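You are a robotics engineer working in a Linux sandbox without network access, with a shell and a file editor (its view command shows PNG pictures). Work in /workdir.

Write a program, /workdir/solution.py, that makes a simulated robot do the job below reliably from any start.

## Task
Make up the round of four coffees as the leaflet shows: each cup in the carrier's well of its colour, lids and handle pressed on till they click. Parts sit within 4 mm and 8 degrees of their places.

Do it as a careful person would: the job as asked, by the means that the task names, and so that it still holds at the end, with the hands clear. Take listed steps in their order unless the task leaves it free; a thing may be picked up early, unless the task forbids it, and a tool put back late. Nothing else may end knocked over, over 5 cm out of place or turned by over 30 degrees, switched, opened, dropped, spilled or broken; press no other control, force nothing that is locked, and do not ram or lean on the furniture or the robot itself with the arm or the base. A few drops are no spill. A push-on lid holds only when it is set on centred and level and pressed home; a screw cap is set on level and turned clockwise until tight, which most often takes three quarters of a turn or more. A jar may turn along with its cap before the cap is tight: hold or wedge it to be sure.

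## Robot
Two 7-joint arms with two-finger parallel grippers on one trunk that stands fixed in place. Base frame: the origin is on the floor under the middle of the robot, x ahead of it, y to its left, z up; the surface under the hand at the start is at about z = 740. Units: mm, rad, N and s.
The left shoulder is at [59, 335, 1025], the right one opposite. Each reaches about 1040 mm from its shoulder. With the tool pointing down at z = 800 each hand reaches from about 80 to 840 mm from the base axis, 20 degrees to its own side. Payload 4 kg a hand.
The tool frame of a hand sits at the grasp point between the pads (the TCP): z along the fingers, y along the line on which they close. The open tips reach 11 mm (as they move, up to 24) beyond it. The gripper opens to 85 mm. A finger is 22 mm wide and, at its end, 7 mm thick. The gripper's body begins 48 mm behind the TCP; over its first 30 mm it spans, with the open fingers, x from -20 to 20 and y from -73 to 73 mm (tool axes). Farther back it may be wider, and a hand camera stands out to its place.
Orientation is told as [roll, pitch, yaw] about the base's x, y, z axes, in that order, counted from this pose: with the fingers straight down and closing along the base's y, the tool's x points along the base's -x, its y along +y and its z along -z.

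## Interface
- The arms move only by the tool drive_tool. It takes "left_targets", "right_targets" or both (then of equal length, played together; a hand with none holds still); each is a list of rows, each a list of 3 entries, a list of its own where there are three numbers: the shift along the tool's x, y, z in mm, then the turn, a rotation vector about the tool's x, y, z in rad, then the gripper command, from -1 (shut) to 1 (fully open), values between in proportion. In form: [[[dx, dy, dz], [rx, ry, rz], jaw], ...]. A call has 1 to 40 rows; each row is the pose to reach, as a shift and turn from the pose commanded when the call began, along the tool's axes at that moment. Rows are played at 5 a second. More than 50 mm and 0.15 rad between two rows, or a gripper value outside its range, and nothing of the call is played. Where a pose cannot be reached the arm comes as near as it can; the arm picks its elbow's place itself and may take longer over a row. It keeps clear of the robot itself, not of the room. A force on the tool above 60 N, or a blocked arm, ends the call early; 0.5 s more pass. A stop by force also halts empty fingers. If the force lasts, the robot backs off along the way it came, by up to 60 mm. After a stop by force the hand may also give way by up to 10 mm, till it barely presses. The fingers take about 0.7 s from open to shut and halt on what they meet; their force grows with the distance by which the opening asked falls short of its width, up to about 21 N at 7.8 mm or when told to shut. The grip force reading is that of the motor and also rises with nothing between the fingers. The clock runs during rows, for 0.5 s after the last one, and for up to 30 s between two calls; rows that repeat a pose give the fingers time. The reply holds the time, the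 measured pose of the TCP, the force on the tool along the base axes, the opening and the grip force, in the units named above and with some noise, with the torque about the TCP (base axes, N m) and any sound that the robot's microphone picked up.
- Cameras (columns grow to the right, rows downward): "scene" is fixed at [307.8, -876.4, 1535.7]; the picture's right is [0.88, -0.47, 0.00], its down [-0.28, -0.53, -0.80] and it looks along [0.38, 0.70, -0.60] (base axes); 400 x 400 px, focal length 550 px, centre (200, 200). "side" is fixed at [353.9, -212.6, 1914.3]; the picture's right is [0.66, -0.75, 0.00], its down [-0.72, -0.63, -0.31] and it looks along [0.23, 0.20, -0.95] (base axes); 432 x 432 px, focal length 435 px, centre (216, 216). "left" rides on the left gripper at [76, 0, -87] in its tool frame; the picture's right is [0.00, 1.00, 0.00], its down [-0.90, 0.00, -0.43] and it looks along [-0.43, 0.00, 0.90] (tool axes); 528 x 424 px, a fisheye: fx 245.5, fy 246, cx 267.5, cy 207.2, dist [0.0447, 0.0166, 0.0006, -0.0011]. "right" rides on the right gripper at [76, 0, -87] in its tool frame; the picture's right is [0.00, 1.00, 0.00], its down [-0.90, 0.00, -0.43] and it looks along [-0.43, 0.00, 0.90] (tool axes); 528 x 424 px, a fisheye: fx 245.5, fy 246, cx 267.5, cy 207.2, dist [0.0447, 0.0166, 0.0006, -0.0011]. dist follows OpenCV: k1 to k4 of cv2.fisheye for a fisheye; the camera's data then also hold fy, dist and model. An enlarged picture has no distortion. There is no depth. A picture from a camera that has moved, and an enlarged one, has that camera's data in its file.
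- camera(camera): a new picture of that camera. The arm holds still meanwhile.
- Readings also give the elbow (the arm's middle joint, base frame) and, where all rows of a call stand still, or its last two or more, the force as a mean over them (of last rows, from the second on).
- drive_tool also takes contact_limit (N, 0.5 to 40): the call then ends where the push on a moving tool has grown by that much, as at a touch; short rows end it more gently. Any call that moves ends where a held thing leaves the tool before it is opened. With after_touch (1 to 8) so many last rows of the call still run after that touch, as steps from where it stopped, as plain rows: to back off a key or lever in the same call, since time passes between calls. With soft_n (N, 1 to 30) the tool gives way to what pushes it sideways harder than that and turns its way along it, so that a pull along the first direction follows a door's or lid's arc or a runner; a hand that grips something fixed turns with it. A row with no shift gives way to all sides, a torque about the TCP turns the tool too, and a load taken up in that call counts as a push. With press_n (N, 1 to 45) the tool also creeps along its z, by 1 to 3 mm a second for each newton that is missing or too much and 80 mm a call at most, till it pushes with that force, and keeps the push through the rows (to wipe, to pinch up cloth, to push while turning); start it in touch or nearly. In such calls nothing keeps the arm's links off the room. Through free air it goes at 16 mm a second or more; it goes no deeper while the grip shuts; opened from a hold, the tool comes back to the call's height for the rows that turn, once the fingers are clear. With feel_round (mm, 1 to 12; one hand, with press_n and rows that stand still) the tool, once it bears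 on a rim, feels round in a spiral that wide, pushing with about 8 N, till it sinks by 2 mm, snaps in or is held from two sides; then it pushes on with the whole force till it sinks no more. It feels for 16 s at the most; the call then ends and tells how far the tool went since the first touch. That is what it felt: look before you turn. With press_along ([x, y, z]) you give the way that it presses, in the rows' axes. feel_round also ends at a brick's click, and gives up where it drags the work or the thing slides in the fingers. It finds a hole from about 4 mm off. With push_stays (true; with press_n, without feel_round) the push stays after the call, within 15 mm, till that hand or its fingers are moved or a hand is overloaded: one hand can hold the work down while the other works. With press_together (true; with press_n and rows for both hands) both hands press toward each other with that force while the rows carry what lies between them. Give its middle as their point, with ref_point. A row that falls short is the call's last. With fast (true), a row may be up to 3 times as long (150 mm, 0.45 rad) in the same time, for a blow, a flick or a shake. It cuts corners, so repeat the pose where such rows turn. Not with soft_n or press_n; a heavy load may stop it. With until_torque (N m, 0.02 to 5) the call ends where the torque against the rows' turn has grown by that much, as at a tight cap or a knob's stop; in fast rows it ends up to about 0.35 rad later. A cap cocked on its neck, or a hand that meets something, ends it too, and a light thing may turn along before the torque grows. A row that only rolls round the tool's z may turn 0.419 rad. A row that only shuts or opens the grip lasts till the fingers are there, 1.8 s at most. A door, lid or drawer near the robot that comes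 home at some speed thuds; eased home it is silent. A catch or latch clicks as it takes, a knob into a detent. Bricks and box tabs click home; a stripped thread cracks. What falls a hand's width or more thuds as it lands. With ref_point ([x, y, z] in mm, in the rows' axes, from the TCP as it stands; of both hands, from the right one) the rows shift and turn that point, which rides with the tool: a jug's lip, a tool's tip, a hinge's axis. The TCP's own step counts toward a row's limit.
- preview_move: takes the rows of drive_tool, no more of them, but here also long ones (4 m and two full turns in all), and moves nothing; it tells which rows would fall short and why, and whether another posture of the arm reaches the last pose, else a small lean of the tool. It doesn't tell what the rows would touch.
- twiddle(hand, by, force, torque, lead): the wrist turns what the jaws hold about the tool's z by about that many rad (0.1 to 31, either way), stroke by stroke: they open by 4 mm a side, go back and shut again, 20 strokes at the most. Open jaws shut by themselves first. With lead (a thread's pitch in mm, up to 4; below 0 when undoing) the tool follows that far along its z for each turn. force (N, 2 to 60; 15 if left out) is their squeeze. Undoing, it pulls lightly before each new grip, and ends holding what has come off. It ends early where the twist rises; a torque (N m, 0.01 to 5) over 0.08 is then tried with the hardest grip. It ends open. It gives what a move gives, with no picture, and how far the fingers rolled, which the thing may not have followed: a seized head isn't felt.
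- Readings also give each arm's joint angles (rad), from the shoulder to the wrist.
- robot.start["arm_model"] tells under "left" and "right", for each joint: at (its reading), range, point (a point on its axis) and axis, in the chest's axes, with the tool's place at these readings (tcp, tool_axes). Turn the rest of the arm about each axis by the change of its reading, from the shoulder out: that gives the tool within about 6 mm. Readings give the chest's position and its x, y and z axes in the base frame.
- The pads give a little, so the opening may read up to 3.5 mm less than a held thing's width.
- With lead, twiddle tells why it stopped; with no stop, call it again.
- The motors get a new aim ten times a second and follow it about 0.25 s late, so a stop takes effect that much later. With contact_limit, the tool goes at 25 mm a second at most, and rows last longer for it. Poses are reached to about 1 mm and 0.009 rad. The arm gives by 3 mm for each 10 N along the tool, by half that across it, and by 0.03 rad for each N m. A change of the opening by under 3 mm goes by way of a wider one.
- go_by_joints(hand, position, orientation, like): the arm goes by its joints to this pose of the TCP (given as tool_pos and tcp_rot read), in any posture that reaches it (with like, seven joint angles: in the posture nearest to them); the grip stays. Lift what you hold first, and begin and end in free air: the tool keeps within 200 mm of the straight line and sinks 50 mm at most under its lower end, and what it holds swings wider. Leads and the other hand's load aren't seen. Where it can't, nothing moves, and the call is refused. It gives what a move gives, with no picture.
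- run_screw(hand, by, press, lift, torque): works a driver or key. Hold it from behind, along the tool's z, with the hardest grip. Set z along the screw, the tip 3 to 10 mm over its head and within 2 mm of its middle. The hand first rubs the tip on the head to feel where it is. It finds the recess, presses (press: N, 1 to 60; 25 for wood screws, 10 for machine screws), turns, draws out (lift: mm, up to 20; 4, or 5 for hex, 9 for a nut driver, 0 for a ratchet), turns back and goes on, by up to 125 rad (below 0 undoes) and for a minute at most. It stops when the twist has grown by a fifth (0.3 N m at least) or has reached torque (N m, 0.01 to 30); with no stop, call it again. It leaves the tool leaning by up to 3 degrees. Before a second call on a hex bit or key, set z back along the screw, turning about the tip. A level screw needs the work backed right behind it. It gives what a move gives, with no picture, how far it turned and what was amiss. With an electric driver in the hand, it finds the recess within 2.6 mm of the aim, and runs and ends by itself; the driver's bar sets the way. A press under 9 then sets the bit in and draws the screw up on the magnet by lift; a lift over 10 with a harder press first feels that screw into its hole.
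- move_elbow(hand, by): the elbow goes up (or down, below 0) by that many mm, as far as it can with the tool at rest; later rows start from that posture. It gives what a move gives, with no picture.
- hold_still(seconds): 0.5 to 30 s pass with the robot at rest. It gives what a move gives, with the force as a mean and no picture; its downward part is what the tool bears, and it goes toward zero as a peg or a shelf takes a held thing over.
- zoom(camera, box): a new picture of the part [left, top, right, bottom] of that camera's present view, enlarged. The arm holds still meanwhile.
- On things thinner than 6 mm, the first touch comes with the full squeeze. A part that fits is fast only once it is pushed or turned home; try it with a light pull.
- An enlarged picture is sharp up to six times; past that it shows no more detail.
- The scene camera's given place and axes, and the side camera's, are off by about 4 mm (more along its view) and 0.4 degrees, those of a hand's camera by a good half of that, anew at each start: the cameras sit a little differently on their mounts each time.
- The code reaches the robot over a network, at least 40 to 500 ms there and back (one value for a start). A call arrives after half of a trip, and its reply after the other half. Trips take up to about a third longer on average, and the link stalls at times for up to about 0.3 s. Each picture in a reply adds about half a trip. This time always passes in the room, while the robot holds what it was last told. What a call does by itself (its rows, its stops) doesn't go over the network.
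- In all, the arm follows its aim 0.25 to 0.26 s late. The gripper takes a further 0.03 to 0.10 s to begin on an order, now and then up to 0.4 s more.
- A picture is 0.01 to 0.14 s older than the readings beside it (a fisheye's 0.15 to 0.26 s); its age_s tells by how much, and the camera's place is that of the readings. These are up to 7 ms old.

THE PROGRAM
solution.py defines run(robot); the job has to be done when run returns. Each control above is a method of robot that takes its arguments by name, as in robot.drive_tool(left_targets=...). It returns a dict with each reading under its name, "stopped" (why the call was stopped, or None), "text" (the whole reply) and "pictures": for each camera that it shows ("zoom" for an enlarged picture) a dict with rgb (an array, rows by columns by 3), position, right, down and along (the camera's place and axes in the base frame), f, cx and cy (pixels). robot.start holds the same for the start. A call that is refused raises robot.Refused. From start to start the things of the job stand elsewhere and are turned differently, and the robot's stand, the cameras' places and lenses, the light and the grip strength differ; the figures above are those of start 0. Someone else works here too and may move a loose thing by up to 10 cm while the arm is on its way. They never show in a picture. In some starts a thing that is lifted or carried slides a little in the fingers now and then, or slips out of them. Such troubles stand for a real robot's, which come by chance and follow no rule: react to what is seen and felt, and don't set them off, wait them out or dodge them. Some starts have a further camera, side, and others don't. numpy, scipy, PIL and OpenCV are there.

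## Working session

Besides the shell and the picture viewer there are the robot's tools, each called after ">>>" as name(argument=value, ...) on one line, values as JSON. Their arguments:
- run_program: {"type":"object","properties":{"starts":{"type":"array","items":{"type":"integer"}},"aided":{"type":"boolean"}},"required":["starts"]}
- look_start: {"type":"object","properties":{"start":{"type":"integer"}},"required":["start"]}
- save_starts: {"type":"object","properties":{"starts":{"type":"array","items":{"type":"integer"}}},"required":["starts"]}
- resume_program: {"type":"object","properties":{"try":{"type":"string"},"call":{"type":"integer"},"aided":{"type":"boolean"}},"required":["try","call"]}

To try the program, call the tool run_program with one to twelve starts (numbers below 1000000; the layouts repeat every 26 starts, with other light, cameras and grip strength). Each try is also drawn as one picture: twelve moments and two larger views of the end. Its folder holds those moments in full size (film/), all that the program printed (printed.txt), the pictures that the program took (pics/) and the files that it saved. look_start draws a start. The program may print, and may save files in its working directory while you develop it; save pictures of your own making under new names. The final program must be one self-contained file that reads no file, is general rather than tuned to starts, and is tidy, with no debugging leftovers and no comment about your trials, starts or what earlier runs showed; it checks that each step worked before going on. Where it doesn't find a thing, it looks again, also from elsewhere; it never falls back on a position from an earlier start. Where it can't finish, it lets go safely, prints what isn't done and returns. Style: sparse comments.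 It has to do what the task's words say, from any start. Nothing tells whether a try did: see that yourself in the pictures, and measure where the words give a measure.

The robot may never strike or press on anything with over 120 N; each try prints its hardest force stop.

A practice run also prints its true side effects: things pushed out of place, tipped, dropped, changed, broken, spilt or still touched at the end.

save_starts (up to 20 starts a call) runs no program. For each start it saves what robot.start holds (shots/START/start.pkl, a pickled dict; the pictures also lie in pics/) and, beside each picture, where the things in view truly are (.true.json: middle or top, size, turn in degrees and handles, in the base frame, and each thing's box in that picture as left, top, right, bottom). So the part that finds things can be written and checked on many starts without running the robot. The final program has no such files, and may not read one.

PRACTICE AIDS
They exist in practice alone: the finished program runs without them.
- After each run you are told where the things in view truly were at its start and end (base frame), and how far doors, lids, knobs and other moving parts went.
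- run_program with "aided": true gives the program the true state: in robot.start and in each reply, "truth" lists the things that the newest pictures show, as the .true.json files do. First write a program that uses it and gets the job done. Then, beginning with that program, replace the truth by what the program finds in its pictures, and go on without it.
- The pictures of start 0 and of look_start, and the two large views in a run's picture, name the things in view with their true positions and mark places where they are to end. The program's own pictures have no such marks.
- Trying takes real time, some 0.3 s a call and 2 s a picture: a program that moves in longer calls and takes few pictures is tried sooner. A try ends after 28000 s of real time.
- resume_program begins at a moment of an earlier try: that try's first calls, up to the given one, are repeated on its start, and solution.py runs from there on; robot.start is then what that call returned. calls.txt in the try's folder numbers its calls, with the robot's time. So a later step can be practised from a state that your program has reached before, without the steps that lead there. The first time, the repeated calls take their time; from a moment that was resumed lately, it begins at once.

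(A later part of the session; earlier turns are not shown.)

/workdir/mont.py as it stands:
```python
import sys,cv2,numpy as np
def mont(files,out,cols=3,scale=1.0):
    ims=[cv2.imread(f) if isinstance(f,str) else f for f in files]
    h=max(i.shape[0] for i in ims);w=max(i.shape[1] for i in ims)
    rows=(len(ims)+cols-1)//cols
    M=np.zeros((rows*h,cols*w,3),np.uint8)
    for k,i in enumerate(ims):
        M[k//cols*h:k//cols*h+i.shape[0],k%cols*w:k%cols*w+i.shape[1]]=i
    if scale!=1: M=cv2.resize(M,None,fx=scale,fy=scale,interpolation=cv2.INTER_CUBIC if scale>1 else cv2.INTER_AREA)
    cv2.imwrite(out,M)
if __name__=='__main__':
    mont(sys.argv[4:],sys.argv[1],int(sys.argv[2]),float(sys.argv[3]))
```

View /workdir/tmp/a.png

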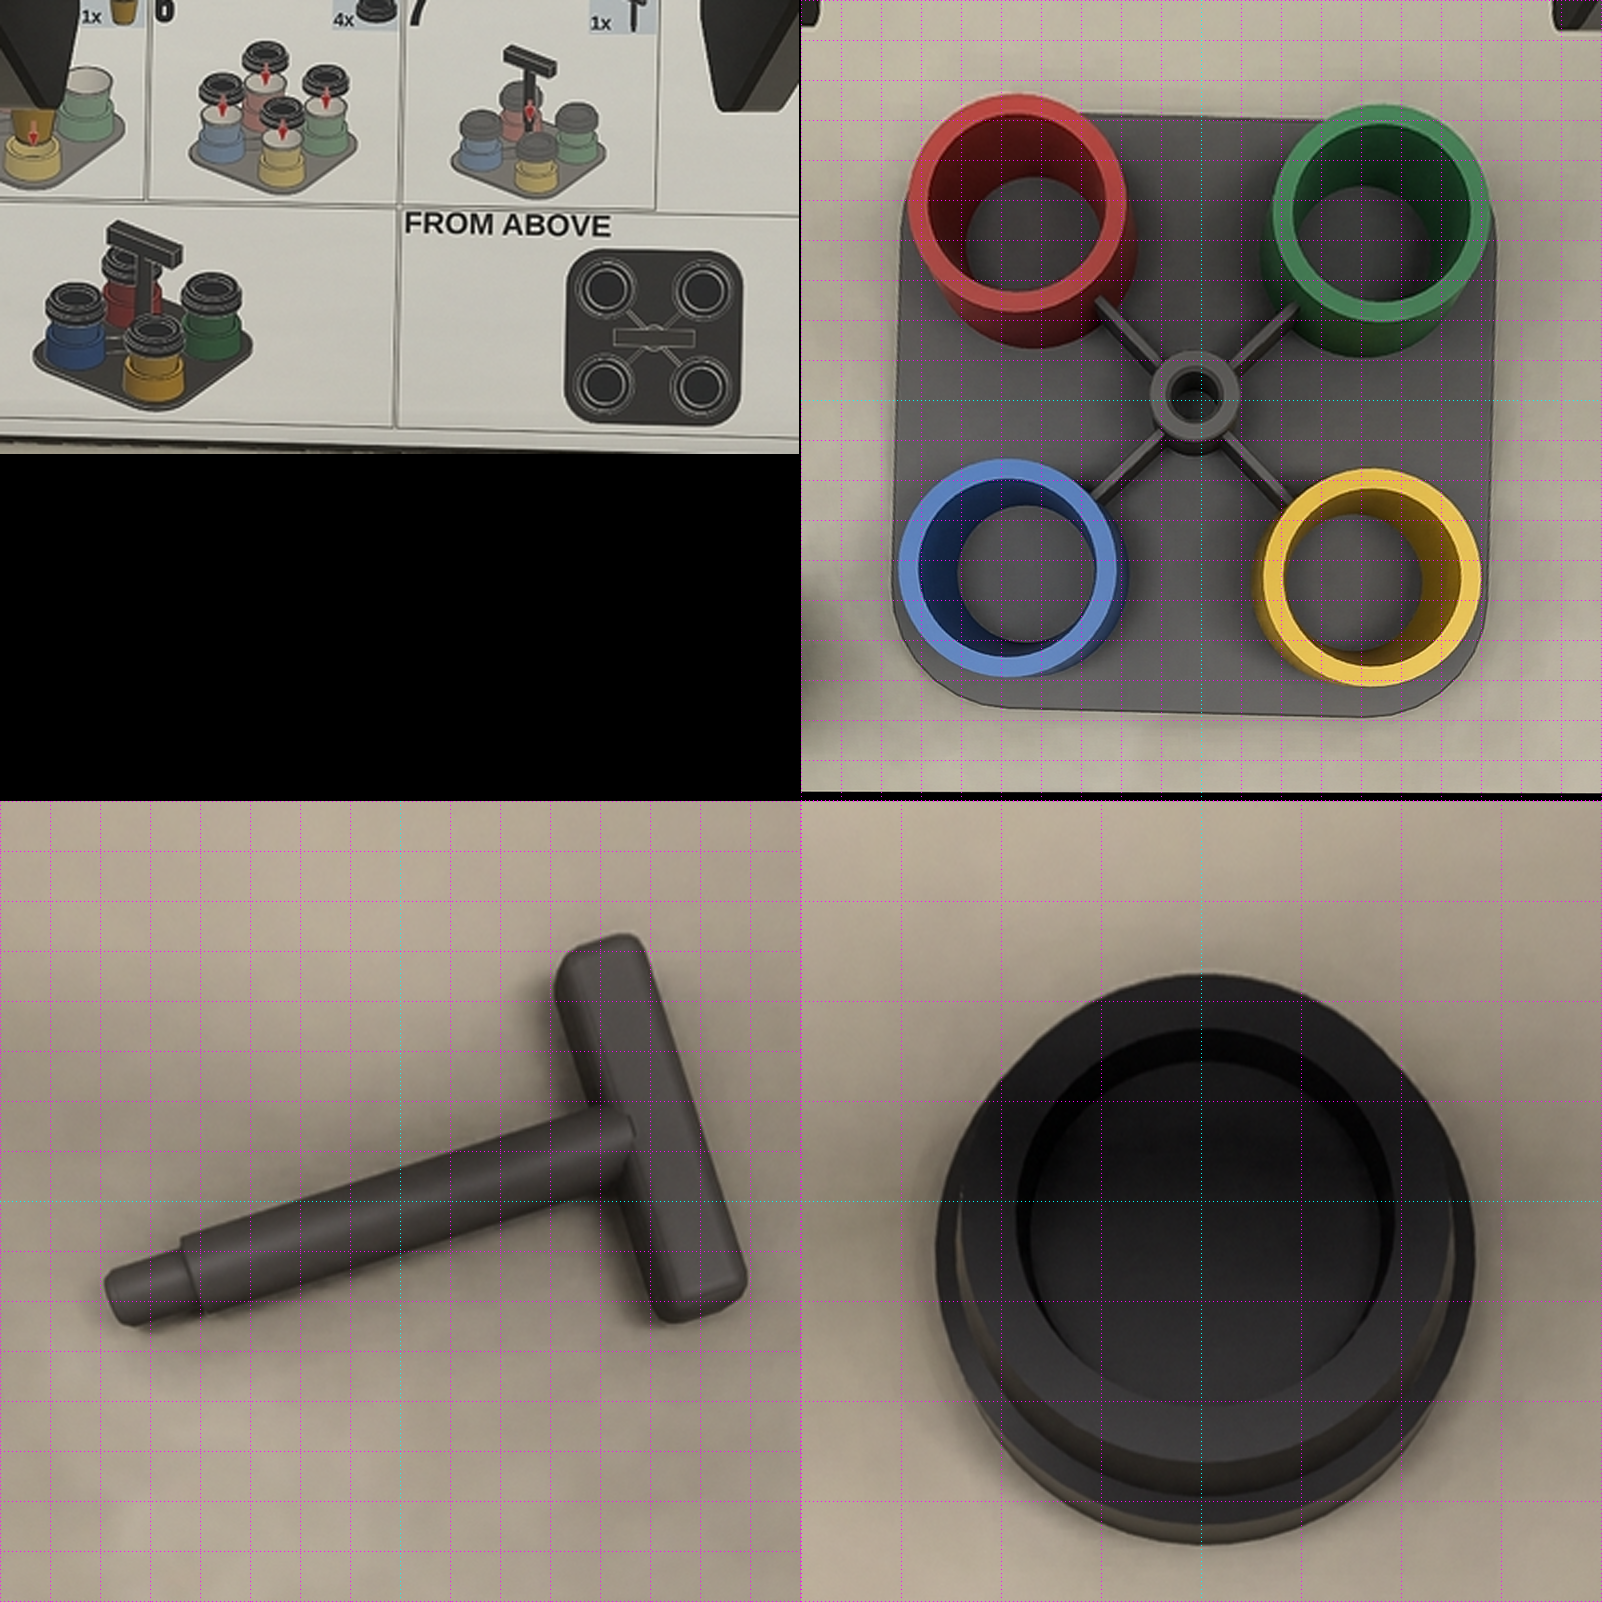

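```bash
cd /workdir; cat > dev/base.py <<'E'
import numpy as np, cv2, pickle
from scipy.spatial.transform import Rotation as Rot
DOWN=np.diag([-1.,1.,-1.])
def rot_of(rpy): return Rot.from_euler('xyz',rpy).as_matrix()@DOWN
def aim(yaw=0,tilt=0):
    "tilt>0: fingers point away from the camera side"
    return Rot.from_euler('yz',[-tilt,yaw]).as_matrix()@DOWN
class B:
    def __init__(s,robot):
        s.r=robot; s.last=robot.start; s.jaw={h:(1. if s.last[h+'_opening']>80 else -1) for h in('left','right')}; s.log=[]
        s.cmd={h:s.pose(h) for h in s.jaw}
    def pose(s,h): return np.array(s.last[h+'_tool_pos']),rot_of(s.last[h+'_tcp_rot'])
    def call(s,name,**k):
        r=getattr(s.r,name)(**k)
        if 'left_tool_pos' in r: s.last=r
        return r
    def go(s,h,p=None,R=None,jaw=None,step=45,ang=.13,hold=1,mm=None,**k):
        p0,R0=s.cmd[h]
        p=p0 if p is None else np.array(p,float); R=R0 if R is None else R
        if mm is not None: jaw=mm/42.5-1
        if jaw is not None: s.jaw[h]=jaw
        d=R0.T@(p-p0); w=Rot.from_matrix(R0.T@R).as_rotvec()
        n=int(max(1,np.ceil(np.linalg.norm(d)/step),np.ceil(np.linalg.norm(w)/ang)))
        rows=[[list(map(float,d*t)),list(map(float,w*t)),s.jaw[h]] for t in list(np.arange(1,n+1)/n)+[1]*hold]
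        r=s.call('drive_tool',**{h+'_targets':rows},**k)
        q,Q=s.pose(h)
        s.cmd[h]=(p,R) if not (r['stopped'] or 'press_n' in k) else (q,Q)
        extra={k:v for k,v in r.items() if not k.startswith(('left_','right_','chest','left j','right j')) and k not in('text','truth','pictures','clock','stopped')}
        print(h,'go',np.round(p,1),'err',np.round(q-p,1),np.round(Rot.from_matrix(Q@R.T).as_rotvec(),3),'F',r[h+'_ft_force'],'open',r[h+'_opening'],r[h+'_grip_force'],r['stopped'],r['clock'],extra)
        return r
    def pic(s,cam,box=None,tag=''):
        r=s.call('camera',camera=cam) if box is None else s.call('zoom',camera=cam,box=box)
        p=r['pictures'][cam if box is None else 'zoom']
        s.truth=r.get('truth')
        s.log.append(dict(tag=tag,cam=cam,pic=p,state={k:v for k,v in s.last.items() if k not in('pictures','arm_model')},truth=r.get('truth')))
        return p
    def zoom(s,cam,P,half,tag=''):
        p=s.r.start['pictures'][cam]; d=np.array(P)-p['position']; z=d@p['along']
        u=p['cx']+p['f']*(d@p['right'])/z; v=p['cy']+p['f']*(d@p['down'])/z; w=half*p['f']/z
        return s.pic(cam,[int(u-w),int(v-w),int(u-w)+int(2*w),int(v-w)+int(2*w)],tag)
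    def tell(s,name):
        print('   TRUE',[(t['name'],t['centre'],t['yaw'],t['tilt'],t['foot_top_z']) for t in s.truth if name in t['name']])
    def save(s): pickle.dump(s.log,open('log.pkl','wb'))
E
cat dev/base.py > solution.py; cat >> solution.py <<'E'
def run(robot):
    b=B(robot)
    h='left'
    b.go(h,[501,34,880],aim(0,0))
    for i in range(2): b.go(h)
    for d in ([.5,0,0],[.5,0,0],[.5,0,0],[-.5,0,0],[-.5,0,0],[-.5,0,0],[0,0,-.5],[0,0,-.5],[0,0,.5],[0,0,.5],[0,.5,0],[0,.5,0],[0,-1,0]):
        b.go(h,b.cmd[h][0]+d)
    b.go(h,[501,34,830],mm=70)
    b.go(h,[501,34,797],step=15)
    b.pic(h,tag='pre')
    b.go(h,mm=48,hold=3)
    b.go(h,mm=44,hold=3)
    b.go(h,mm=40,hold=3)
    b.pic(h,tag='grip');b.tell('blue')
    b.go(h,[501,34,860],step=15,hold=3)
    b.pic(h,tag='lift');b.tell('blue')
    b.pic(h,[167,160,367,360],tag='liftz')
    b.zoom('scene',[501,34,850],70,'s')
    c=np.array([672,1.]); a=np.radians(-1.3); M=np.array([[np.cos(a),-np.sin(a)],[np.sin(a),np.cos(a)]])
    w=c+M@[-45.5,45.5]
    b.go(h,[*w,860],step=25)
    b.go(h,[*w,835],step=15)
    b.pic(h,tag='over');b.tell('blue')
    b.go(h,[*w,795],step=5,contact_limit=4)
    b.pic(h,tag='in');b.tell('blue')
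    b.go(h,mm=66,hold=3)
    b.go(h,[*w,880],step=20)
    b.pic(h,tag='after');b.tell('blue');b.tell('carrier')
    b.go(h,[400,400,950])
    h='right'
    b.go(h,[500,-250,950])
    b.go(h,[638,-220,800],mm=72)
    b.go(h,[638,-220,765],step=15)
    b.go(h,[638,-220,750],step=3,contact_limit=3)
    b.go(h,b.cmd[h][0]+[0,0,5])
    b.pic(h,tag='pre')
    b.go(h,jaw=-1,hold=4)
    b.pic(h,tag='grip');b.tell('lid')
    b.go(h,[638,-220,850],step=20,hold=3)
    b.pic(h,tag='lift');b.tell('lid')
    b.pic(h,[167,160,367,360],tag='liftz')
    b.zoom('scene',[638,-220,850],60,'s')
    b.go(h,[*w,850],step=25)
    b.go(h,[*w,828],step=15)
    b.pic(h,tag='over');b.tell('lid')
    b.go(h,[*w,800],step=3,contact_limit=3)
    b.pic(h,tag='touch');b.tell('lid')
    b.zoom('scene',[*w,800],60,'s')
    for i in range(8):
        r=b.go(h,b.cmd[h][0]+[0,0,-1.5],hold=2)
        if r['right_ft_force'][2]>35: break
    print(r['text'])
    b.pic(h,tag='press');b.tell('lid')
    b.zoom('scene',[*w,800],60,'s')
    b.go(h,b.pose(h)[0])
    b.go(h,mm=72,hold=3)
    b.go(h,[*w,880],step=20)
    b.pic(h,tag='after');b.tell('lid');b.tell('blue')
    b.save()
E
```

```text
(no output)
```

>>> run_program(starts=[0], aided=true)

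```text
start 0: the program ran to its end; ended at 78 s after 68 calls; force stops 0; side effects: none; picture: runs/004_start0/film.png
truly, at the start (base frame, mm): cup carrier middle [672.0, 1.0, 755.0], turned -91.0 degrees; red espresso cup middle [800.0, 215.0, 767.0], turned -83.0 degrees; green espresso cup middle [601.0, 141.0, 767.0], turned -72.0 degrees; blue espresso cup middle [501.0, 34.0, 767.0], turned 42.0 degrees; yellow espresso cup middle [635.0, 320.0, 785.0], turned 62.0 degrees; espresso lid middle [772.0, -179.0, 748.0], turned -179.0 degrees; espresso lid middle [638.0, -220.0, 748.0], turned -32.0 degrees; espresso lid middle [748.0, -403.0, 748.0], turned -131.0 degrees; espresso lid middle [915.0, -269.0, 748.0], turned 106.0 degrees; carrier handle middle [488.0, -196.0, 748.0], turned 17.0 degrees
truly, at the end (base frame, mm): cup carrier middle [671.0, -7.0, 755.0], turned -88.0 degrees; red espresso cup middle [800.0, 215.0, 767.0], turned -83.0 degrees; green espresso cup middle [601.0, 141.0, 767.0], turned -72.0 degrees; blue espresso cup middle [622.0, 36.0, 774.0], turned 45.0 degrees; yellow espresso cup middle [635.0, 320.0, 785.0], turned 62.0 degrees; espresso lid middle [772.0, -179.0, 748.0], turned -179.0 degrees; espresso lid middle [634.0, -96.0, 764.0], turned -30.0 degrees; espresso lid middle [748.0, -403.0, 748.0], turned -131.0 degrees; espresso lid middle [915.0, -269.0, 748.0], turned 106.0 degrees; carrier handle middle [488.0, -196.0, 748.0], turned 17.0 degrees; leaflet middle [959.0, 25.0, 873.0], turned -92.0 degrees
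 0.1, -0.8] open 57.3 21.2 None 64.7 {}
right go [627.5  47.5 794. ] err [  1.5 -77.3  -0.5] [-0.004 -0.002  0.003] F [0.4, -0.6, 0.0] open 57.3 20.9 None 65.9 {}
right go [627.5  47.5 792.5] err [  1.7 -77.3  -0.9] [-0.004 -0.002  0.003] F [-0.8, 0.0, 0.6] open 57.3 20.7 None 67.1 {}
right go [627.5  47.5 791. ] err [  1.8 -77.2   0.1] [-0.004 -0.002  0.003] F [0.0, -0.4, 0.7] open 57.3 20.7 None 68.3 {}
right go [627.5  47.5 789.5] err [  1.8 -77.2   1.3] [-0.004 -0.002  0.003] F [-0.5, -0.7, 4.0] open 57.3 20.8 None 69.5 {}
right go [627.5  47.5 788. ] err [  1.8 -77.2   2.8] [-0.004 -0.004  0.003] F [-0.7, -1.3, 4.9] open 57.3 20.7 None 70.7 {}
clock: 70.7
left_tool_pos: [400.6, 400.7, 951.9]
left_tcp_rot: [0.0, -0.001, 0.0]
left_ft_force: [0.3, -0.3, 0.2]
left_mean force: [-0.1, 0.15, -0.02]
left_moment: [-0.01, -0.01, 0.03]
left_opening: 66.2
left_grip_force: 0.0
left_joint angles: [-0.86, 0.307, -0.819, 1.936, 0.264, 1.007, 3.065]
left_elbow: [135.5, 428.6, 1428.0]
right_tool_pos: [629.3, -29.7, 790.8]
right_tcp_rot: [-0.004, -0.004, 0.003]
right_ft_force: [-0.7, -1.3, 4.9]
right_mean force: [-0.78, -0.25, 4.71]
right_moment: [-0.07, 0.04, 0.0]
right_opening: 57.3
right_grip_force: 20.7
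right_joint angles: [0.937, 1.475, 1.691, 1.026, -1.546, 1.721, -3.042]
right_elbow: [318.3, 1.2, 1058.7]
right joints allow a turn about the tool's z of: [0.0, -6.109]
chest position: [-0.2, 0.1, 1025.0]
chest axes: [[1.0, 0.0, 0.0001], [0.0, 1.0, 0.0], [-0.0001, 0.0, 1.0]]
   TRUE [('espresso lid', [772.0, -179.0, 748.0], -179.0, 0, [740.0, 756.0]), ('espresso lid', [629.0, -30.0, 779.0], -32.0, 0, [771.0, 787.0]), ('espresso lid', [748.0, -403.0, 748.0], -131.0, 0, [740.0, 756.0]), ('espresso lid', [915.0, -269.0, 748.0], 106.0, 0, [740.0, 756.0])]
right go [629.3 -29.7 790.8] err [  3.8 -76.3   0.8] [-0.004 -0.002  0.003] F [-0.4, -1.0, 0.5] open 57.3 20.9 None 72.3 {}
right go [629.3 -29.7 790.8] err [  3.9 -76.2   0.8] [-0.004 -0.002  0.003] F [-0.7, 0.5, 0.3] open 72.7 0.1 None 73.9 {}
right go [627.5  47.5 880. ] err [ -0.8 -77.4  -1. ] [-0.002 -0.     0.019] F [0.6, 0.9, 0.6] open 72.7 0.0 None 77.3 {}
   TRUE [('espresso lid', [772.0, -179.0, 748.0], -179.0, 0, [740.0, 756.0]), ('espresso lid', [634.0, -96.0, 764.0], -30.0, 39, [733.0, 795.0]), ('espresso lid', [748.0, -403.0, 748.0], -131.0, 0, [740.0, 756.0]), ('espresso lid', [915.0, -269.0, 748.0], 106.0, 0, [740.0, 756.0])]
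   TRUE [('blue espresso cup', [622.0, 36.0, 774.0], 45.0, 0, [747.0, 801.0])]
```

```bash
cd /workdir; cut -c1-330 runs/004_start0/printed.txt | head -64 | sed 's/espresso //g'
```

```text
left go [501.  34. 880.] err [ 1.1  1.1 -1. ] [0. 0. 0.] F [0.7, 0.3, -0.2] open 85.0 0.1 None 2.1 {}
left go [501.  34. 880.] err [ 1.2  1.3 -0.6] [-0.002  0.     0.   ] F [0.1, 0.7, -0.1] open 85.0 0.2 None 3.1 {}
left go [501.  34. 880.] err [ 1.2  1.3 -0.7] [-0.002  0.     0.   ] F [0.6, 0.3, 0.1] open 85.0 0.1 None 4.1 {}
left go [501.5  34.  880. ] err [ 0.7  1.3 -0.7] [-0.002  0.     0.   ] F [-0.2, 0.1, 0.1] open 85.0 0.0 None 5.2 {}
left go [502.  34. 880.] err [ 0.2  1.3 -0.7] [-0.002  0.     0.   ] F [0.3, 0.5, -0.7] open 85.0 0.0 None 6.2 {}
left go [502.5  34.  880. ] err [ 1.3  0.7 -0.4] [-0.002  0.     0.   ] F [0.4, -0.7, 0.2] open 85.0 0.2 None 7.2 {}
left go [502.  34. 880.] err [ 0.5  1.5 -0.3] [0. 0. 0.] F [0.1, 0.0, -0.7] open 85.0 0.0 None 8.2 {}
left go [501.5  34.  880. ] err [ 0.8  0.3 -0.3] [-0.002  0.     0.   ] F [0.6, 0.3, -0.1] open 85.0 0.0 None 9.2 {}
left go [501.  34. 880.] err [ 0.3  0.9 -0.5] [0. 0. 0.] F [0.3, 0.5, 0.0] open 85.0 0.0 None 10.3 {}
left go [501.   34.  879.5] err [0.3 0.9 0. ] [-0.002  0.     0.   ] F [-0.5, -0.4, 0.4] open 85.0 0.0 None 11.3 {}
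left go [501.  34. 879.] err [0.4 0.9 0.5] [-0.002  0.     0.   ] F [-0.7, 0.1, 0.9] open 85.0 0.0 None 12.3 {}
left go [501.   34.  879.5] err [ 0.  -0.1  0. ] [0. 0. 0.] F [-0.9, 0.2, 0.4] open 85.0 0.1 None 13.3 {}
left go [501.  34. 880.] err [-0.1 -0.1  0.7] [-0.002  0.     0.   ] F [0.0, -1.3, -0.2] open 85.0 0.0 None 14.3 {}
left go [501.   34.5 880. ] err [0.1 0.4 0.6] [-0.002  0.     0.   ] F [0.0, 0.0, 0.0] open 85.0 0.0 None 15.3 {}
left go [501.  35. 880.] err [ 0.1 -0.2  0.6] [-0.002  0.     0.   ] F [0.4, -0.1, -0.8] open 85.0 0.0 None 16.4 {}
left go [501.  34. 880.] err [-0.4  0.1  0.4] [0. 0. 0.] F [0.4, -0.1, -0.1] open 85.0 0.1 None 17.4 {}
left go [501.  34. 830.] err [ 0.2  0.3 -0.8] [0. 0. 0.] F [0.1, -0.3, 0.4] open 70.5 0.0 None 18.6 {}
left go [501.  34. 797.] err [ 0.1  0.8 -1.2] [0. 0. 0.] F [0.6, 0.7, 0.1] open 70.5 0.0 None 20.0 {}
left go [501.  34. 797.] err [ 0.2  0.7 -0.8] [ 0.    -0.002  0.   ] F [-1.1, 0.7, 1.6] open 50.3 3.7 None 21.8 {}
left go [501.  34. 797.] err [ 0.2  0.7 -0.7] [0. 0. 0.] F [-0.1, 0.2, 0.6] open 50.3 13.4 None 23.4 {}
left go [501.  34. 797.] err [ 0.2  0.7 -0.7] [0. 0. 0.] F [-0.1, -0.5, -0.4] open 50.3 20.5 None 24.8 {}
   TRUE [('blue cup', [501.0, 35.0, 767.0], 42.0, 0, [740.0, 794.0])]
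left go [501.  34. 860.] err [ 0.6 -0.4  0.6] [0. 0. 0.] F [0.3, 0.4, -1.3] open 50.3 20.6 None 27.2 {}
   TRUE [('blue cup', [502.0, 33.0, 831.0], 42.0, 0, [804.0, 859.0])]
left go [627.5  47.5 860. ] err [ 0.1 -0.3  0.1] [ 0.    -0.002  0.   ] F [0.2, 0.3, -0.7] open 50.3 20.5 None 29.8 {}
left go [627.5  47.5 835. ] err [-0.   0.3 -1.5] [0. 0. 0.] F [0.0, 0.6, -0.4] open 50.3 20.2 None 31.0 {}
   TRUE [('blue cup', [627.0, 48.0, 804.0], 42.0, 0, [777.0, 832.0])]
left go [627.5  47.5 795. ] err [0.3 0.6 8.5] [ 0.    -0.002  0.   ] F [0.1, -0.3, 0.8] open 50.3 19.8 stopped in row 8 (left hand): the force on the tool changed by as much as was asked; the commanded pose now lies on the row's line, as far along as the tool got 33.4 {'stopped in row 8 (left hand)': "the force on the tool chang
   TRUE [('blue cup', [628.0, 48.0, 774.0], 43.0, 0, [747.0, 802.0])]
left go [627.8  48.1 803.5] err [0. 0. 0.] [0. 0. 0.] F [0.1, 1.1, -0.1] open 66.2 0.1 None 35.2 {}
left go [627.5  47.5 880. ] err [ 0.5 -1.6  1.6] [0. 0. 0.] F [0.7, 0.0, 0.6] open 66.2 0.1 None 36.8 {}
   TRUE [('blue cup', [627.0, 48.0, 774.0], 43.0, 0, [747.0, 801.0])]
   TRUE [('cup carrier', [672.0, 1.0, 755.0], -91.0, 0, [740.0, 771.0]), ('carrier handle', [488.0, -196.0, 748.0], 17.0, 90, [740.0, 756.0])]
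left go [400. 400. 950.] err [0.7 0.6 1.8] [ 0.    -0.001  0.   ] F [-0.9, 0.6, -0.3] open 66.2 0.0 None 39.9 {}
right go [ 500. -250.  950.] err [0.3 1.3 0.6] [-0.002  0.     0.   ] F [0.4, 0.4, -0.2] open 85.5 0.0 None 42.9 {}
right go [ 638. -220.  800.] err [ 0.8  2.3 -1.7] [0.    0.002 0.   ] F [-0.2, 0.6, -0.7] open 72.2 0.1 None 44.7 {}
right go [ 638. -220.  765.] err [ 0.7  0.  -1.4] [0. 0. 0.] F [0.3, -0.2, 1.0] open 72.2 0.1 None 46.1 {}
right go [ 638. -220.  750.] err [ 0.  -0.7  5.5] [0. 0. 0.] F [0.0, -0.6, 1.3] open 72.1 0.2 stopped in row 5 (right hand): the force on the tool changed by as much as was asked; the commanded pose now lies on the row's line, as far along as the tool got 47.8 {'stopped in row 5 (right hand)': "the force on the tool changed by a
right go [ 638.  -220.7  760.5] err [ 0.1  0.6 -0.1] [0. 0. 0.] F [-0.4, 0.3, 0.2] open 72.1 0.0 None 48.8 {}
right go [ 638.  -220.7  760.5] err [ 0.   0.4 -0.4] [0. 0. 0.] F [0.1, -0.2, 0.3] open 57.3 21.0 None 51.0 {}
   TRUE [('lid', [772.0, -179.0, 748.0], -179.0, 0, [740.0, 756.0]), ('lid', [638.0, -220.0, 748.0], -32.0, 0, [740.0, 756.0]), ('lid', [748.0, -403.0, 748.0], -131.0, 0, [740.0, 756.0]), ('lid', [915.0, -269.0, 748.0], 106.0, 0, [740.0, 756.0])]
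right go [ 638. -220.  850.] err [-0.3 -0.2 -0.2] [0. 0. 0.] F [0.2, -0.8, 0.0] open 57.3 20.4 None 53.4 {}
   TRUE [('lid', [772.0, -179.0, 748.0], -179.0, 0, [740.0, 756.0]), ('lid', [638.0, -220.0, 838.0], -32.0, 0, [830.0, 846.0]), ('lid', [748.0, -403.0, 748.0], -131.0, 0, [740.0, 756.0]), ('lid', [915.0, -269.0, 748.0], 106.0, 0, [740.0, 756.0])]
right go [627.5  47.5 850. ] err [  1.6 -77.4   1.5] [-0.002 -0.002  0.002] F [-0.3, -0.3, -0.4] open 57.3 21.0 None 56.5 {'right hand out of reach, approached as far as the arm can': 'row 8 (row 8: joint 7 at its end (1 is at the shoulder); short by 5.0 mm and 0.0 rad)'}
right go [627.5  47.5 828. ] err [  1.9 -77.3   0. ] [-0.004 -0.002  0.003] F [-0.4, -0.2, 0.5] open 57.3 20.7 None 57.7 {}
   TRUE [('lid', [772.0, -179.0, 748.0], -179.0, 0, [740.0, 756.0]), ('lid', [629.0, -30.0, 816.0], -32.0, 0, [808.0, 824.0]), ('lid', [748.0, -403.0, 748.0], -131.0, 0, [740.0, 756.0]), ('lid', [915.0, -269.0, 748.0], 106.0, 0, [740.0, 756.0])]
right go [627.5  47.5 800. ] err [  2.3 -77.7  -0.8] [-0.004 -0.002  0.003] F [0.2, 0.7, -0.6] open 57.3 21.3 None 60.7 {}
   TRUE [('lid', [772.0, -179.0, 748.0], -179.0, 0, [740.0, 756.0]), ('lid', [630.0, -30.0, 788.0], -32.0, 0, [779.0, 796.0]), ('lid', [748.0, -403.0, 748.0], -131.0, 0, [740.0, 756.0]), ('lid', [915.0, -269.0, 748.0], 106.0, 0, [740.0, 756.0])]
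right go [627.5  47.5 798.5] err [  2.5 -77.6  -0.1] [-0.004 -0.002  0.003] F [-1.0, -0.6, 0.2] open 57.3 20.5 None 62.2 {}
right go [627.5  47.5 797. ] err [  2.7 -77.9  -0.4] [-0.004 -0.002  0.003] F [0.0, 0.9, -0.7] open 57.3 20.4 None 63.4 {}
right go [627.5  47.5 795.5] err [  2.6 -77.6   0.1] [-0.004 -0.002  0.003] F [-0.6, 0.1, -0.8] open 57.3 21.2 None 64.7 {}
right go [627.5  47.5 794. ] err [  1.5 -77.3  -0.5] [-0.004 -0.002  0.003] F [0.4, -0.6, 0.0] open 57.3 20.9 None 65.9 {}
right go [627.5  47.5 792.5] err [  1.7 -77.3  -0.9] [-0.004 -0.002  0.003] F [-0.8, 0.0, 0.6] open 57.3 20.7 None 67.1 {}
right go [627.5  47.5 791. ] err [  1.8 -77.2   0.1] [-0.004 -0.002  0.003] F [0.0, -0.4, 0.7] open 57.3 20.7 None 68.3 {}
right go [627.5  47.5 789.5] err [  1.8 -77.2   1.3] [-0.004 -0.002  0.003] F [-0.5, -0.7, 4.0] open 57.3 20.8 None 69.5 {}
right go [627.5  47.5 788. ] err [  1.8 -77.2   2.8] [-0.004 -0.004  0.003] F [-0.7, -1.3, 4.9] open 57.3 20.7 None 70.7 {}
clock: 70.7
left_tool_pos: [400.6, 400.7, 951.9]
left_tcp_rot: [0.0, -0.001, 0.0]
left_ft_force: [0.3, -0.3, 0.2]
left_mean force: [-0.1, 0.15, -0.02]
left_moment: [-0.01, -0.01, 0.03]
left_opening: 66.2
left_grip_force: 0.0
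```

```bash
cd /workdir; python3 - <<'E'
s=open('dev/base.py').read()
s=s.replace("""        extra={k:v for""","""        s.jl.append((h,p0,R0,p,R,n,s.last[h+'_joint angles'],q,Q))
        extra={k:v for""").replace("s.log=[]","s.log=[]; s.jl=[]; s.quiet=False")
s=s.replace("and k not in('text'","and not k.startswith('stopped') and k not in('text'").replace("r['stopped'],r['clock'],extra)","(r['stopped'] or '')[:60],r['clock'],extra)")
s=s.replace("        print(h,'go'","        if not s.quiet or extra: print(h,'go'")
s=s.replace("    def save(s): pickle.dump(s.log,open('log.pkl','wb'))","""    def settle(s,h,p,tol=.35):
        s.quiet=True
        s.go(h,p,step=15)
        for i in range(5):
            e=np.array(p)-s.pose(h)[0]
            if np.hypot(*e[:2])<tol: break
            s.go(h,s.cmd[h][0]+e*[.8,.8,0],hold=0)
        s.quiet=False
        print('settle',i,np.round(s.pose(h)[0]-p,1))
    def thing(s,name,near):
        return min((t for t in s.truth if name in t['name']),key=lambda t:np.linalg.norm(np.array(t['centre'][:2])-near[:2]))
    def save(s): pickle.dump(s.log,open('log.pkl','wb')); pickle.dump((s.r.start.get('arm_model'),s.jl),open('jl.pkl','wb'))""")
open('dev/base.py','w').write(s)
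E
cat dev/base.py > solution.py; cat >> solution.py <<'E'
def run(robot):
    b=B(robot)
    # start 2
    c=np.array([598,7.]); W={'red':c+[45.5,45.5],'green':c+[45.5,-45.5],'blue':c+[-45.5,45.5],'yellow':c+[-45.5,-45.5]}
    b.go('right',[400,-400,1000],aim(-1.57,0))
    h='left'; b.quiet=True
    b.go(h,[450,150,950],aim(0.8,0))
    for n,p in (('red',[479,148]),('blue',[437,16]),('yellow',[506,399])):
        b.quiet=True
        b.go(h,[*p,870],mm=70); b.go(h,[*p,797],step=15); b.go(h,jaw=-1,hold=4); b.go(h,[*p,870],step=15); b.go(h,[*W[n],870],step=25)
        b.go(h,[*W[n],830],step=15); b.go(h,[*W[n],795],step=5,contact_limit=4); b.go(h,mm=66,hold=3); b.go(h,[*W[n],880],step=20)
    b.go(h,[400,400,1000],aim(1.57,0))
    h='right'
    for n,p,off in (('red',[613,-188],0),('blue',[530,-361],1.5),('yellow',[741,-131],3)):
        b.quiet=True
        b.go(h,[*p,860],aim(-1.2,0),mm=72); b.settle(h,[*p,760.5]); b.quiet=True; b.go(h,jaw=-1,hold=4); b.go(h,[*p,860],step=20)
        b.pic(h,tag='lift'); b.pic(h,[167,160,367,360],tag='liftz')
        b.go(h,[*W[n],860],step=25); b.pic(h,tag='over')
        cup=np.array(b.thing(n,W[n])['centre']); lid=np.array(b.thing('lid',W[n])['centre']); print(n,cup,lid,b.pose(h)[0])
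        w=cup[:2]+[off,0]
        b.settle(h,[*w,827])
        b.pic(h,tag='over')
        b.go(h,b.cmd[h][0]-[0,0,20],step=2,contact_limit=3)
        b.pic(h,tag='touch');print(b.thing('lid',w),b.thing(n,w))
        for i in range(12):
            r=b.go(h,b.cmd[h][0]+[0,0,-2],hold=2)
            if r['right_ft_force'][2]>35 or 'click' in r['text']: break
        if off==0: print(r['text'])
        b.pic(h,tag='press');print(b.thing('lid',w),b.thing(n,w))
        b.zoom('scene',[*w,800],60,'s')
        b.go(h,b.pose(h)[0])
        b.go(h,mm=72,hold=3)
        b.go(h,[*w,860],step=20)
        b.pic(h,tag='after');print(b.thing('lid',w),b.thing(n,w))
    b.save()
E
```

```text
(no output)
```

>>> run_program(starts=[2], aided=true)

```text
start 2: the program ran to its end; ended at 224 s after 144 calls; force stops 0; side effects: none; picture: runs/005_start2/film.png
truly, at the start (base frame, mm): cup carrier middle [598.0, 7.0, 755.0], turned -90.0 degrees; red espresso cup middle [479.0, 148.0, 767.0], turned -17.0 degrees; green espresso cup middle [744.0, 101.0, 767.0], turned 105.0 degrees; blue espresso cup middle [437.0, 16.0, 767.0], turned -154.0 degrees; yellow espresso cup middle [506.0, 399.0, 767.0], turned 178.0 degrees; espresso lid middle [788.0, -326.0, 748.0], turned 104.0 degrees; espresso lid middle [530.0, -361.0, 748.0], turned -1.0 degrees; espresso lid middle [741.0, -131.0, 748.0], turned 175.0 degrees; espresso lid middle [613.0, -188.0, 748.0], turned 141.0 degrees; carrier handle middle [445.0, -182.0, 748.0], turned -22.0 degrees
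truly, at the end (base frame, mm): cup carrier middle [600.0, 7.0, 755.0], turned -89.0 degrees; red espresso cup middle [646.0, 55.0, 774.0], turned -16.0 degrees; green espresso cup middle [744.0, 101.0, 767.0], turned 105.0 degrees; blue espresso cup middle [555.0, 53.0, 774.0], turned -156.0 degrees; yellow espresso cup middle [556.0, -39.0, 774.0], turned 173.0 degrees; espresso lid middle [788.0, -326.0, 748.0], turned 104.0 degrees; espresso lid middle [555.0, 53.0, 803.0], turned -1.0 degrees; espresso lid middle [556.0, -39.0, 803.0], turned 177.0 degrees; espresso lid middle [646.0, 55.0, 803.0], turned 140.0 degrees; carrier handle middle [445.0, -182.0, 748.0], turned -22.0 degrees; leaflet middle [910.0, -3.0, 873.0], turned -93.0 degrees
 817.0]} {'name': 'yellow espresso cup', 'centre': [556.0, -40.0, 774.0], 'size': [51.0, 50.0, 54.0], 'yaw': 174.0, 'tilt': 0, 'foot_top_z': [747.0, 801.0]}
right go [558.6 -40.2 819.8] err [0.1 0.2 1.9] [ 0.     0.002 -0.   ] F [-1.5, -0.5, 3.5] open 56.6 43.3  201.2 {}
right go [558.6 -40.2 817.8] err [0.3 0.1 3.8] [0.002 0.004 0.002] F [-1.3, -0.6, 6.9] open 56.6 44.0  202.7 {}
right go [558.6 -40.2 815.8] err [0.3 0.3 5.6] [0.001 0.006 0.002] F [-2.7, -0.1, 9.0] open 56.6 43.2  204.1 {}
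right go [558.6 -40.2 813.8] err [0.1 0.8 7.2] [-0.003  0.007  0.001] F [-2.5, -1.1, 12.8] open 56.6 43.5  205.6 {}
right go [558.6 -40.2 811.8] err [0.1 0.9 9.1] [-0.003  0.007  0.001] F [-3.5, -2.5, 15.9] open 56.6 43.6  207.1 {}
right go [558.6 -40.2 809.8] err [ 0.1  0.9 11. ] [-0.003  0.007  0.001] F [-2.2, -1.1, 16.5] open 56.6 43.3  208.5 {}
right go [558.6 -40.2 807.8] err [-0.1  1.4 12. ] [-0.002  0.007 -0.   ] F [-3.7, -0.5, 17.3] open 56.6 44.2  210.0 {}
right go [558.6 -40.2 805.8] err [-1.   1.1  9.2] [-0.003 -0.004  0.   ] F [-5.4, -1.4, 15.3] open 56.6 43.8  211.4 {'heard': 'snap'}
right go [558.6 -40.2 803.8] err [-1.6  1.2 10.9] [-0.    -0.004  0.   ] F [-6.5, -1.9, 17.6] open 56.6 43.6  213.0 {}
right go [558.6 -40.2 801.8] err [-1.7  1.7 12.6] [-0.    -0.004  0.   ] F [-7.5, -2.2, 20.3] open 56.6 43.4  214.4 {}
right go [558.6 -40.2 799.8] err [-1.7  2.  14.4] [-0.    -0.005  0.002] F [-8.8, -2.6, 24.5] open 56.6 43.4  215.9 {}
right go [558.6 -40.2 797.8] err [-1.7  2.1 16.2] [ 0.002 -0.005  0.002] F [-9.3, -3.6, 27.9] open 56.6 42.9  217.4 {}
{'name': 'espresso lid', 'centre': [557.0, -39.0, 802.0], 'size': [57.0, 57.0, 16.0], 'yaw': 177.0, 'tilt': 1, 'foot_top_z': [794.0, 811.0]} {'name': 'yellow espresso cup', 'centre': [557.0, -39.0, 774.0], 'size': [51.0, 50.0, 54.0], 'yaw': 173.0, 'tilt': 1, 'foot_top_z': [746.0, 802.0]}
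right go [556.9 -38.1 814. ] err [ 0.2 -0.2  0.5] [-0.001 -0.     0.   ] F [-0.5, -0.5, 2.7] open 56.6 43.1  219.6 {}
right go [556.9 -38.1 814. ] err [-0.1 -0.1 -0.3] [-0.    -0.002  0.   ] F [0.3, 0.4, 0.5] open 72.7 0.0  221.5 {}
right go [559. -40. 860.] err [ 0.5  0.  -0.1] [-0.    -0.002  0.   ] F [-0.3, 0.6, 0.6] open 72.7 0.3  223.2 {}
{'name': 'espresso lid', 'centre': [556.0, -39.0, 803.0], 'size': [57.0, 57.0, 16.0], 'yaw': 177.0, 'tilt': 0, 'foot_top_z': [795.0, 811.0]} {'name': 'yellow espresso cup', 'centre': [556.0, -39.0, 774.0], 'size': [51.0, 50.0, 54.0], 'yaw': 173.0, 'tilt': 0, 'foot_top_z': [747.0, 801.0]}
```

```bash
cd /workdir; cat runs/005_start2/printed.txt | grep -v '^left_\|^right_\|^chest' | sed "s/espresso //g; s/'size': \[[^]]*\], //g; s/'name': //g; s/'centre': //g" | cut -c1-220 | head -70; python3 - <<'E'
import pickle,cv2,sys
sys.path.insert(0,'/workdir')
from mont import mont
L=pickle.load(open('/workdir/runs/005_start2/log.pkl','rb'))
mont([l['pic']['rgb'][...,::-1] for l in L[:8]]+[L[-2]['pic']['rgb'][...,::-1]],'/workdir/tmp/b.png',3,0.9)
E
```

```text
right go [ 400. -400. 1000.] err [-1.4  0.   0.3] [-0.004  0.    -0.002] F [0.1, -0.7, -0.4] open 85.2 0.1  3.6 {}
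settle 4 [ 0.1 -0.6  0.1]
red [645.  53. 774.] [643.  53. 846.] [643.2  52.4 857.8]
settle 2 [-0.2  0.  -1.3]
right go [644.8  53.6 807. ] err [ 0.1 -0.5  9.1] [-0.005 -0.002 -0.002] F [0.0, -0.5, 0.0] open 57.1 43.6 stopped in row 8 (right hand): the force on the tool changed 94.1 {}
{'lid', [645.0, 54.0, 804.0], 'yaw': 140.0, 'tilt': 0, 'foot_top_z': [796.0, 812.0]} {'red cup', [644.0, 54.0, 774.0], 'yaw': -16.0, 'tilt': 0, 'foot_top_z': [747.0, 801.0]}
right go [644.9  53.1 814.1] err [-0.4  0.1  1.9] [0. 0. 0.] F [0.1, -0.4, 3.7] open 57.1 43.7  96.1 {}
right go [644.9  53.1 812.1] err [0.  0.4 3.8] [ 0.    -0.001  0.   ] F [-0.9, -0.4, 6.4] open 57.1 43.7  97.5 {}
right go [644.9  53.1 810.1] err [0.2 0.5 5.7] [ 0.003 -0.002  0.   ] F [-1.1, -0.4, 7.9] open 57.1 43.7  99.0 {}
right go [644.9  53.1 808.1] err [0.7 0.5 7.7] [ 0.003 -0.004  0.   ] F [-1.5, -1.9, 9.3] open 57.1 43.8  100.4 {}
right go [644.9  53.1 806.1] err [0.2 0.2 8.5] [ 0.002 -0.003  0.   ] F [-2.5, -1.1, 11.8] open 57.1 44.0  101.9 {'heard': 'snap'}
right go [644.9  53.1 804.1] err [ 0.2  0.2 10.5] [ 0.002 -0.003  0.   ] F [-2.8, -0.7, 12.8] open 57.1 43.8  103.4 {}
right go [644.9  53.1 802.1] err [ 0.3  0.2 12.5] [ 0.002 -0.003  0.   ] F [-3.6, -2.6, 15.2] open 57.1 43.9  104.9 {}
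right go [644.9  53.1 800.1] err [ 0.4  0.3 14.4] [ 0.003 -0.004  0.   ] F [-4.6, -2.6, 18.9] open 57.1 43.3  106.4 {}
right go [644.9  53.1 798.1] err [ 0.5  0.3 16.4] [ 0.003 -0.004 -0.002] F [-5.5, -3.9, 20.8] open 57.1 43.9  107.9 {}
right go [644.9  53.1 796.1] err [ 0.6  0.4 18.4] [ 0.003 -0.004 -0.002] F [-5.4, -4.2, 24.3] open 57.1 43.4  109.4 {}
right go [644.9  53.1 794.1] err [ 0.7  0.5 20.3] [ 0.005 -0.004 -0.002] F [-6.8, -5.1, 26.8] open 57.1 44.0  110.8 {}
right go [644.9  53.1 792.1] err [ 0.7  0.5 22.3] [ 0.005 -0.005 -0.002] F [-5.5, -4.2, 26.5] open 57.1 43.7  112.3 {}
clock: 112.3
right joints allow a turn about the tool's z of: [4.538, -1.92]
{'lid', [645.0, 55.0, 802.0], 'yaw': 140.0, 'tilt': 0, 'foot_top_z': [794.0, 810.0]} {'red cup', [645.0, 54.0, 774.0], 'yaw': -16.0, 'tilt': 0, 'foot_top_z': [747.0, 801.0]}
right go [645.6  53.6 814.4] err [-0.3 -0.1  0.4] [ 0.002 -0.    -0.001] F [-0.2, -0.4, 1.7] open 57.1 44.0  114.5 {}
right go [645.6  53.6 814.4] err [-0.2  0.  -0.3] [ 0.    -0.    -0.001] F [-0.4, -0.2, 0.8] open 71.8 0.0  116.3 {}
right go [645.  53. 860.] err [-0.2  0.4  0.1] [ 0.    -0.    -0.001] F [0.0, 0.8, -0.3] open 71.8 0.1  118.0 {}
{'lid', [645.0, 54.0, 803.0], 'yaw': 140.0, 'tilt': 0, 'foot_top_z': [795.0, 811.0]} {'red cup', [645.0, 54.0, 774.0], 'yaw': -16.0, 'tilt': 0, 'foot_top_z': [747.0, 801.0]}
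settle 4 [ 0.3  0.1 -0.7]
blue [554.  52. 774.] [552.  52. 847.] [551.6  52.4 859.7]
settle 4 [-0.2 -0.7 -0.3]
right go [555.8  52.4 807. ] err [-0.6 -0.7 14.5] [ 0.003  0.001 -0.001] F [-0.9, -0.1, 0.7] open 56.3 43.4 stopped in row 5 (right hand): the force on the tool changed 149.3 {}
{'lid', [555.0, 52.0, 809.0], 'yaw': -1.0, 'tilt': 0, 'foot_top_z': [801.0, 817.0]} {'blue cup', [554.0, 52.0, 774.0], 'yaw': -154.0, 'tilt': 0, 'foot_top_z': [747.0, 802.0]}
right go [555.2  51.7 819.5] err [-0.4  0.1 -0.3] [0. 0. 0.] F [-0.1, 0.4, 0.2] open 56.3 43.7  151.3 {}
right go [555.2  51.7 817.5] err [-0.1  0.2  0.3] [0. 0. 0.] F [-0.5, -0.9, -0.3] open 56.3 43.8  152.8 {}
right go [555.2  51.7 815.5] err [-0.3  0.9  1.5] [-0.     0.003  0.002] F [-2.7, -0.4, 2.4] open 56.3 43.8  154.2 {}
right go [555.2  51.7 813.5] err [-0.5  0.8  3.2] [0.001 0.    0.002] F [-2.9, -1.6, 5.4] open 56.3 43.2  155.7 {}
right go [555.2  51.7 811.5] err [-0.4  1.   5.1] [ 0.002 -0.002  0.002] F [-3.1, -0.9, 8.1] open 56.3 43.8  157.3 {}
right go [555.2  51.7 809.5] err [-0.4  1.2  7. ] [ 0.002 -0.002  0.002] F [-4.4, -2.0, 8.9] open 56.3 43.2  158.9 {}
right go [555.2  51.7 807.5] err [-0.3  1.5  8.6] [ 0.003 -0.002  0.002] F [-4.9, -1.9, 11.6] open 56.3 43.1  160.4 {}
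right go [555.2  51.7 805.5] err [-0.9  1.1  9.8] [0.002 0.001 0.002] F [-6.9, -3.0, 15.3] open 56.3 43.9  161.8 {'heard': 'snap'}
right go [555.2  51.7 803.5] err [-0.9  1.3 11.8] [0.002 0.001 0.002] F [-8.9, -3.6, 18.2] open 56.3 43.3  163.3 {}
right go [555.2  51.7 801.5] err [-0.8  1.4 13.7] [0.001 0.    0.002] F [-9.7, -4.0, 21.9] open 56.3 43.5  164.7 {}
right go [555.2  51.7 799.5] err [-0.8  1.4 15.7] [ 0.003 -0.001 -0.   ] F [-8.5, -4.2, 23.9] open 56.3 43.8  166.2 {}
right go [555.2  51.7 797.5] err [-0.7  1.5 17.7] [ 0.003 -0.001 -0.   ] F [-9.2, -4.8, 26.3] open 56.3 44.3  167.6 {}
{'lid', [555.0, 53.0, 802.0], 'yaw': -1.0, 'tilt': 0, 'foot_top_z': [794.0, 810.0]} {'blue cup', [554.0, 53.0, 774.0], 'yaw': -156.0, 'tilt': 0, 'foot_top_z': [747.0, 801.0]}
right go [554.5  53.2 815.2] err [0.1 0.1 0.4] [0.001 0.    0.   ] F [-0.8, 0.4, 0.4] open 56.3 43.7  170.1 {}
right go [554.5  53.2 815.2] err [0.1 0.  0.4] [0.001 0.    0.   ] F [-0.2, 0.1, -0.5] open 72.8 0.0  172.0 {}
right go [555.5  52.  860. ] err [-0.2  0.8  0.1] [0.001 0.    0.   ] F [-0.3, 0.2, -0.3] open 72.8 0.1  173.7 {}
{'lid', [554.0, 53.0, 803.0], 'yaw': -1.0, 'tilt': 0, 'foot_top_z': [795.0, 811.0]} {'blue cup', [554.0, 53.0, 774.0], 'yaw': -156.0, 'tilt': 0, 'foot_top_z': [747.0, 801.0]}
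settle 2 [0.  0.2 0.2]
yellow [556. -40. 774.] [553. -39. 847.] [552.3 -38.3 859.8]
settle 4 [-0.1 -0.7  0.3]
right go [558.2 -40.8 807. ] err [ 0.4  0.6 14.8] [-0.003 -0.001  0.001] F [0.1, 0.0, 0.6] open 56.6 43.1 stopped in row 5 (right hand): the force on the tool changed 199.2 {}
{'lid', [559.0, -41.0, 809.0], 'yaw': 176.0, 'tilt': 0, 'foot_top_z': [801.0, 817.0]} {'yellow cup', [556.0, -40.0, 774.0], 'yaw': 174.0, 'tilt': 0, 'foot_top_z': [747.0, 801.0]}
right go [558.6 -40.2 819.8] err [0.1 0.2 1.9] [ 0.     0.002 -0.   ] F [-1.5, -0.5, 3.5] open 56.6 43.3  201.2 {}
right go [558.6 -40.2 817.8] err [0.3 0.1 3.8] [0.002 0.004 0.002] F [-1.3, -0.6, 6.9] open 56.6 44.0  202.7 {}
right go [558.6 -40.2 815.8] err [0.3 0.3 5.6] [0.001 0.006 0.002] F [-2.7, -0.1, 9.0] open 56.6 43.2  204.1 {}
right go [558.6 -40.2 813.8] err [0.1 0.8 7.2] [-0.003  0.007  0.001] F [-2.5, -1.1, 12.8] open 56.6 43.5  205.6 {}
right go [558.6 -40.2 811.8] err [0.1 0.9 9.1] [-0.003  0.007  0.001] F [-3.5, -2.5, 15.9] open 56.6 43.6  207.1 {}
right go [558.6 -40.2 809.8] err [ 0.1  0.9 11. ] [-0.003  0.007  0.001] F [-2.2, -1.1, 16.5] open 56.6 43.3  208.5 {}
right go [558.6 -40.2 807.8] err [-0.1  1.4 12. ] [-0.002  0.007 -0.   ] F [-3.7, -0.5, 17.3] open 56.6 44.2  210.0 {}
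right go [558.6 -40.2 805.8] err [-1.   1.1  9.2] [-0.003 -0.004  0.   ] F [-5.4, -1.4, 15.3] open 56.6 43.8  211.4 {'heard': 'snap'}
right go [558.6 -40.2 803.8] err [-1.6  1.2 10.9] [-0.    -0.004  0.   ] F [-6.5, -1.9, 17.6] open 56.6 43.6  213.0 {}
right go [558.6 -40.2 801.8] err [-1.7  1.7 12.6] [-0.    -0.004  0.   ] F [-7.5, -2.2, 20.3] open 56.6 43.4  214.4 {}
right go [558.6 -40.2 799.8] err [-1.7  2.  14.4] [-0.    -0.005  0.002] F [-8.8, -2.6, 24.5] open 56.6 43.4  215.9 {}
right go [558.6 -40.2 797.8] err [-1.7  2.1 16.2] [ 0.002 -0.005  0.002] F [-9.3, -3.6, 27.9] open 56.6 42.9  217.4 {}
{'lid', [557.0, -39.0, 802.0], 'yaw': 177.0, 'tilt': 1, 'foot_top_z': [794.0, 811.0]} {'yellow cup', [557.0, -39.0, 774.0], 'yaw': 173.0, 'tilt': 1, 'foot_top_z': [746.0, 802.0]}
right go [556.9 -38.1 814. ] err [ 0.2 -0.2  0.5] [-0.001 -0.     0.   ] F [-0.5, -0.5, 2.7] open 56.6 43.1  219.6 {}
right go [556.9 -38.1 814. ] err [-0.1 -0.1 -0.3] [-0.    -0.002  0.   ] F [0.3, 0.4, 0.5] open 72.7 0.0  221.5 {}
right go [559. -40. 860.] err [ 0.5  0.  -0.1] [-0.    -0.002  0.   ] F [-0.3, 0.6, 0.6] open 72.7 0.3  223.2 {}
{'lid', [556.0, -39.0, 803.0], 'yaw': 177.0, 'tilt': 0, 'foot_top_z': [795.0, 811.0]} {'yellow cup', [556.0, -39.0, 774.0], 'yaw': 173.0, 'tilt': 0, 'foot_top_z': [747.0, 801.0]}
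```

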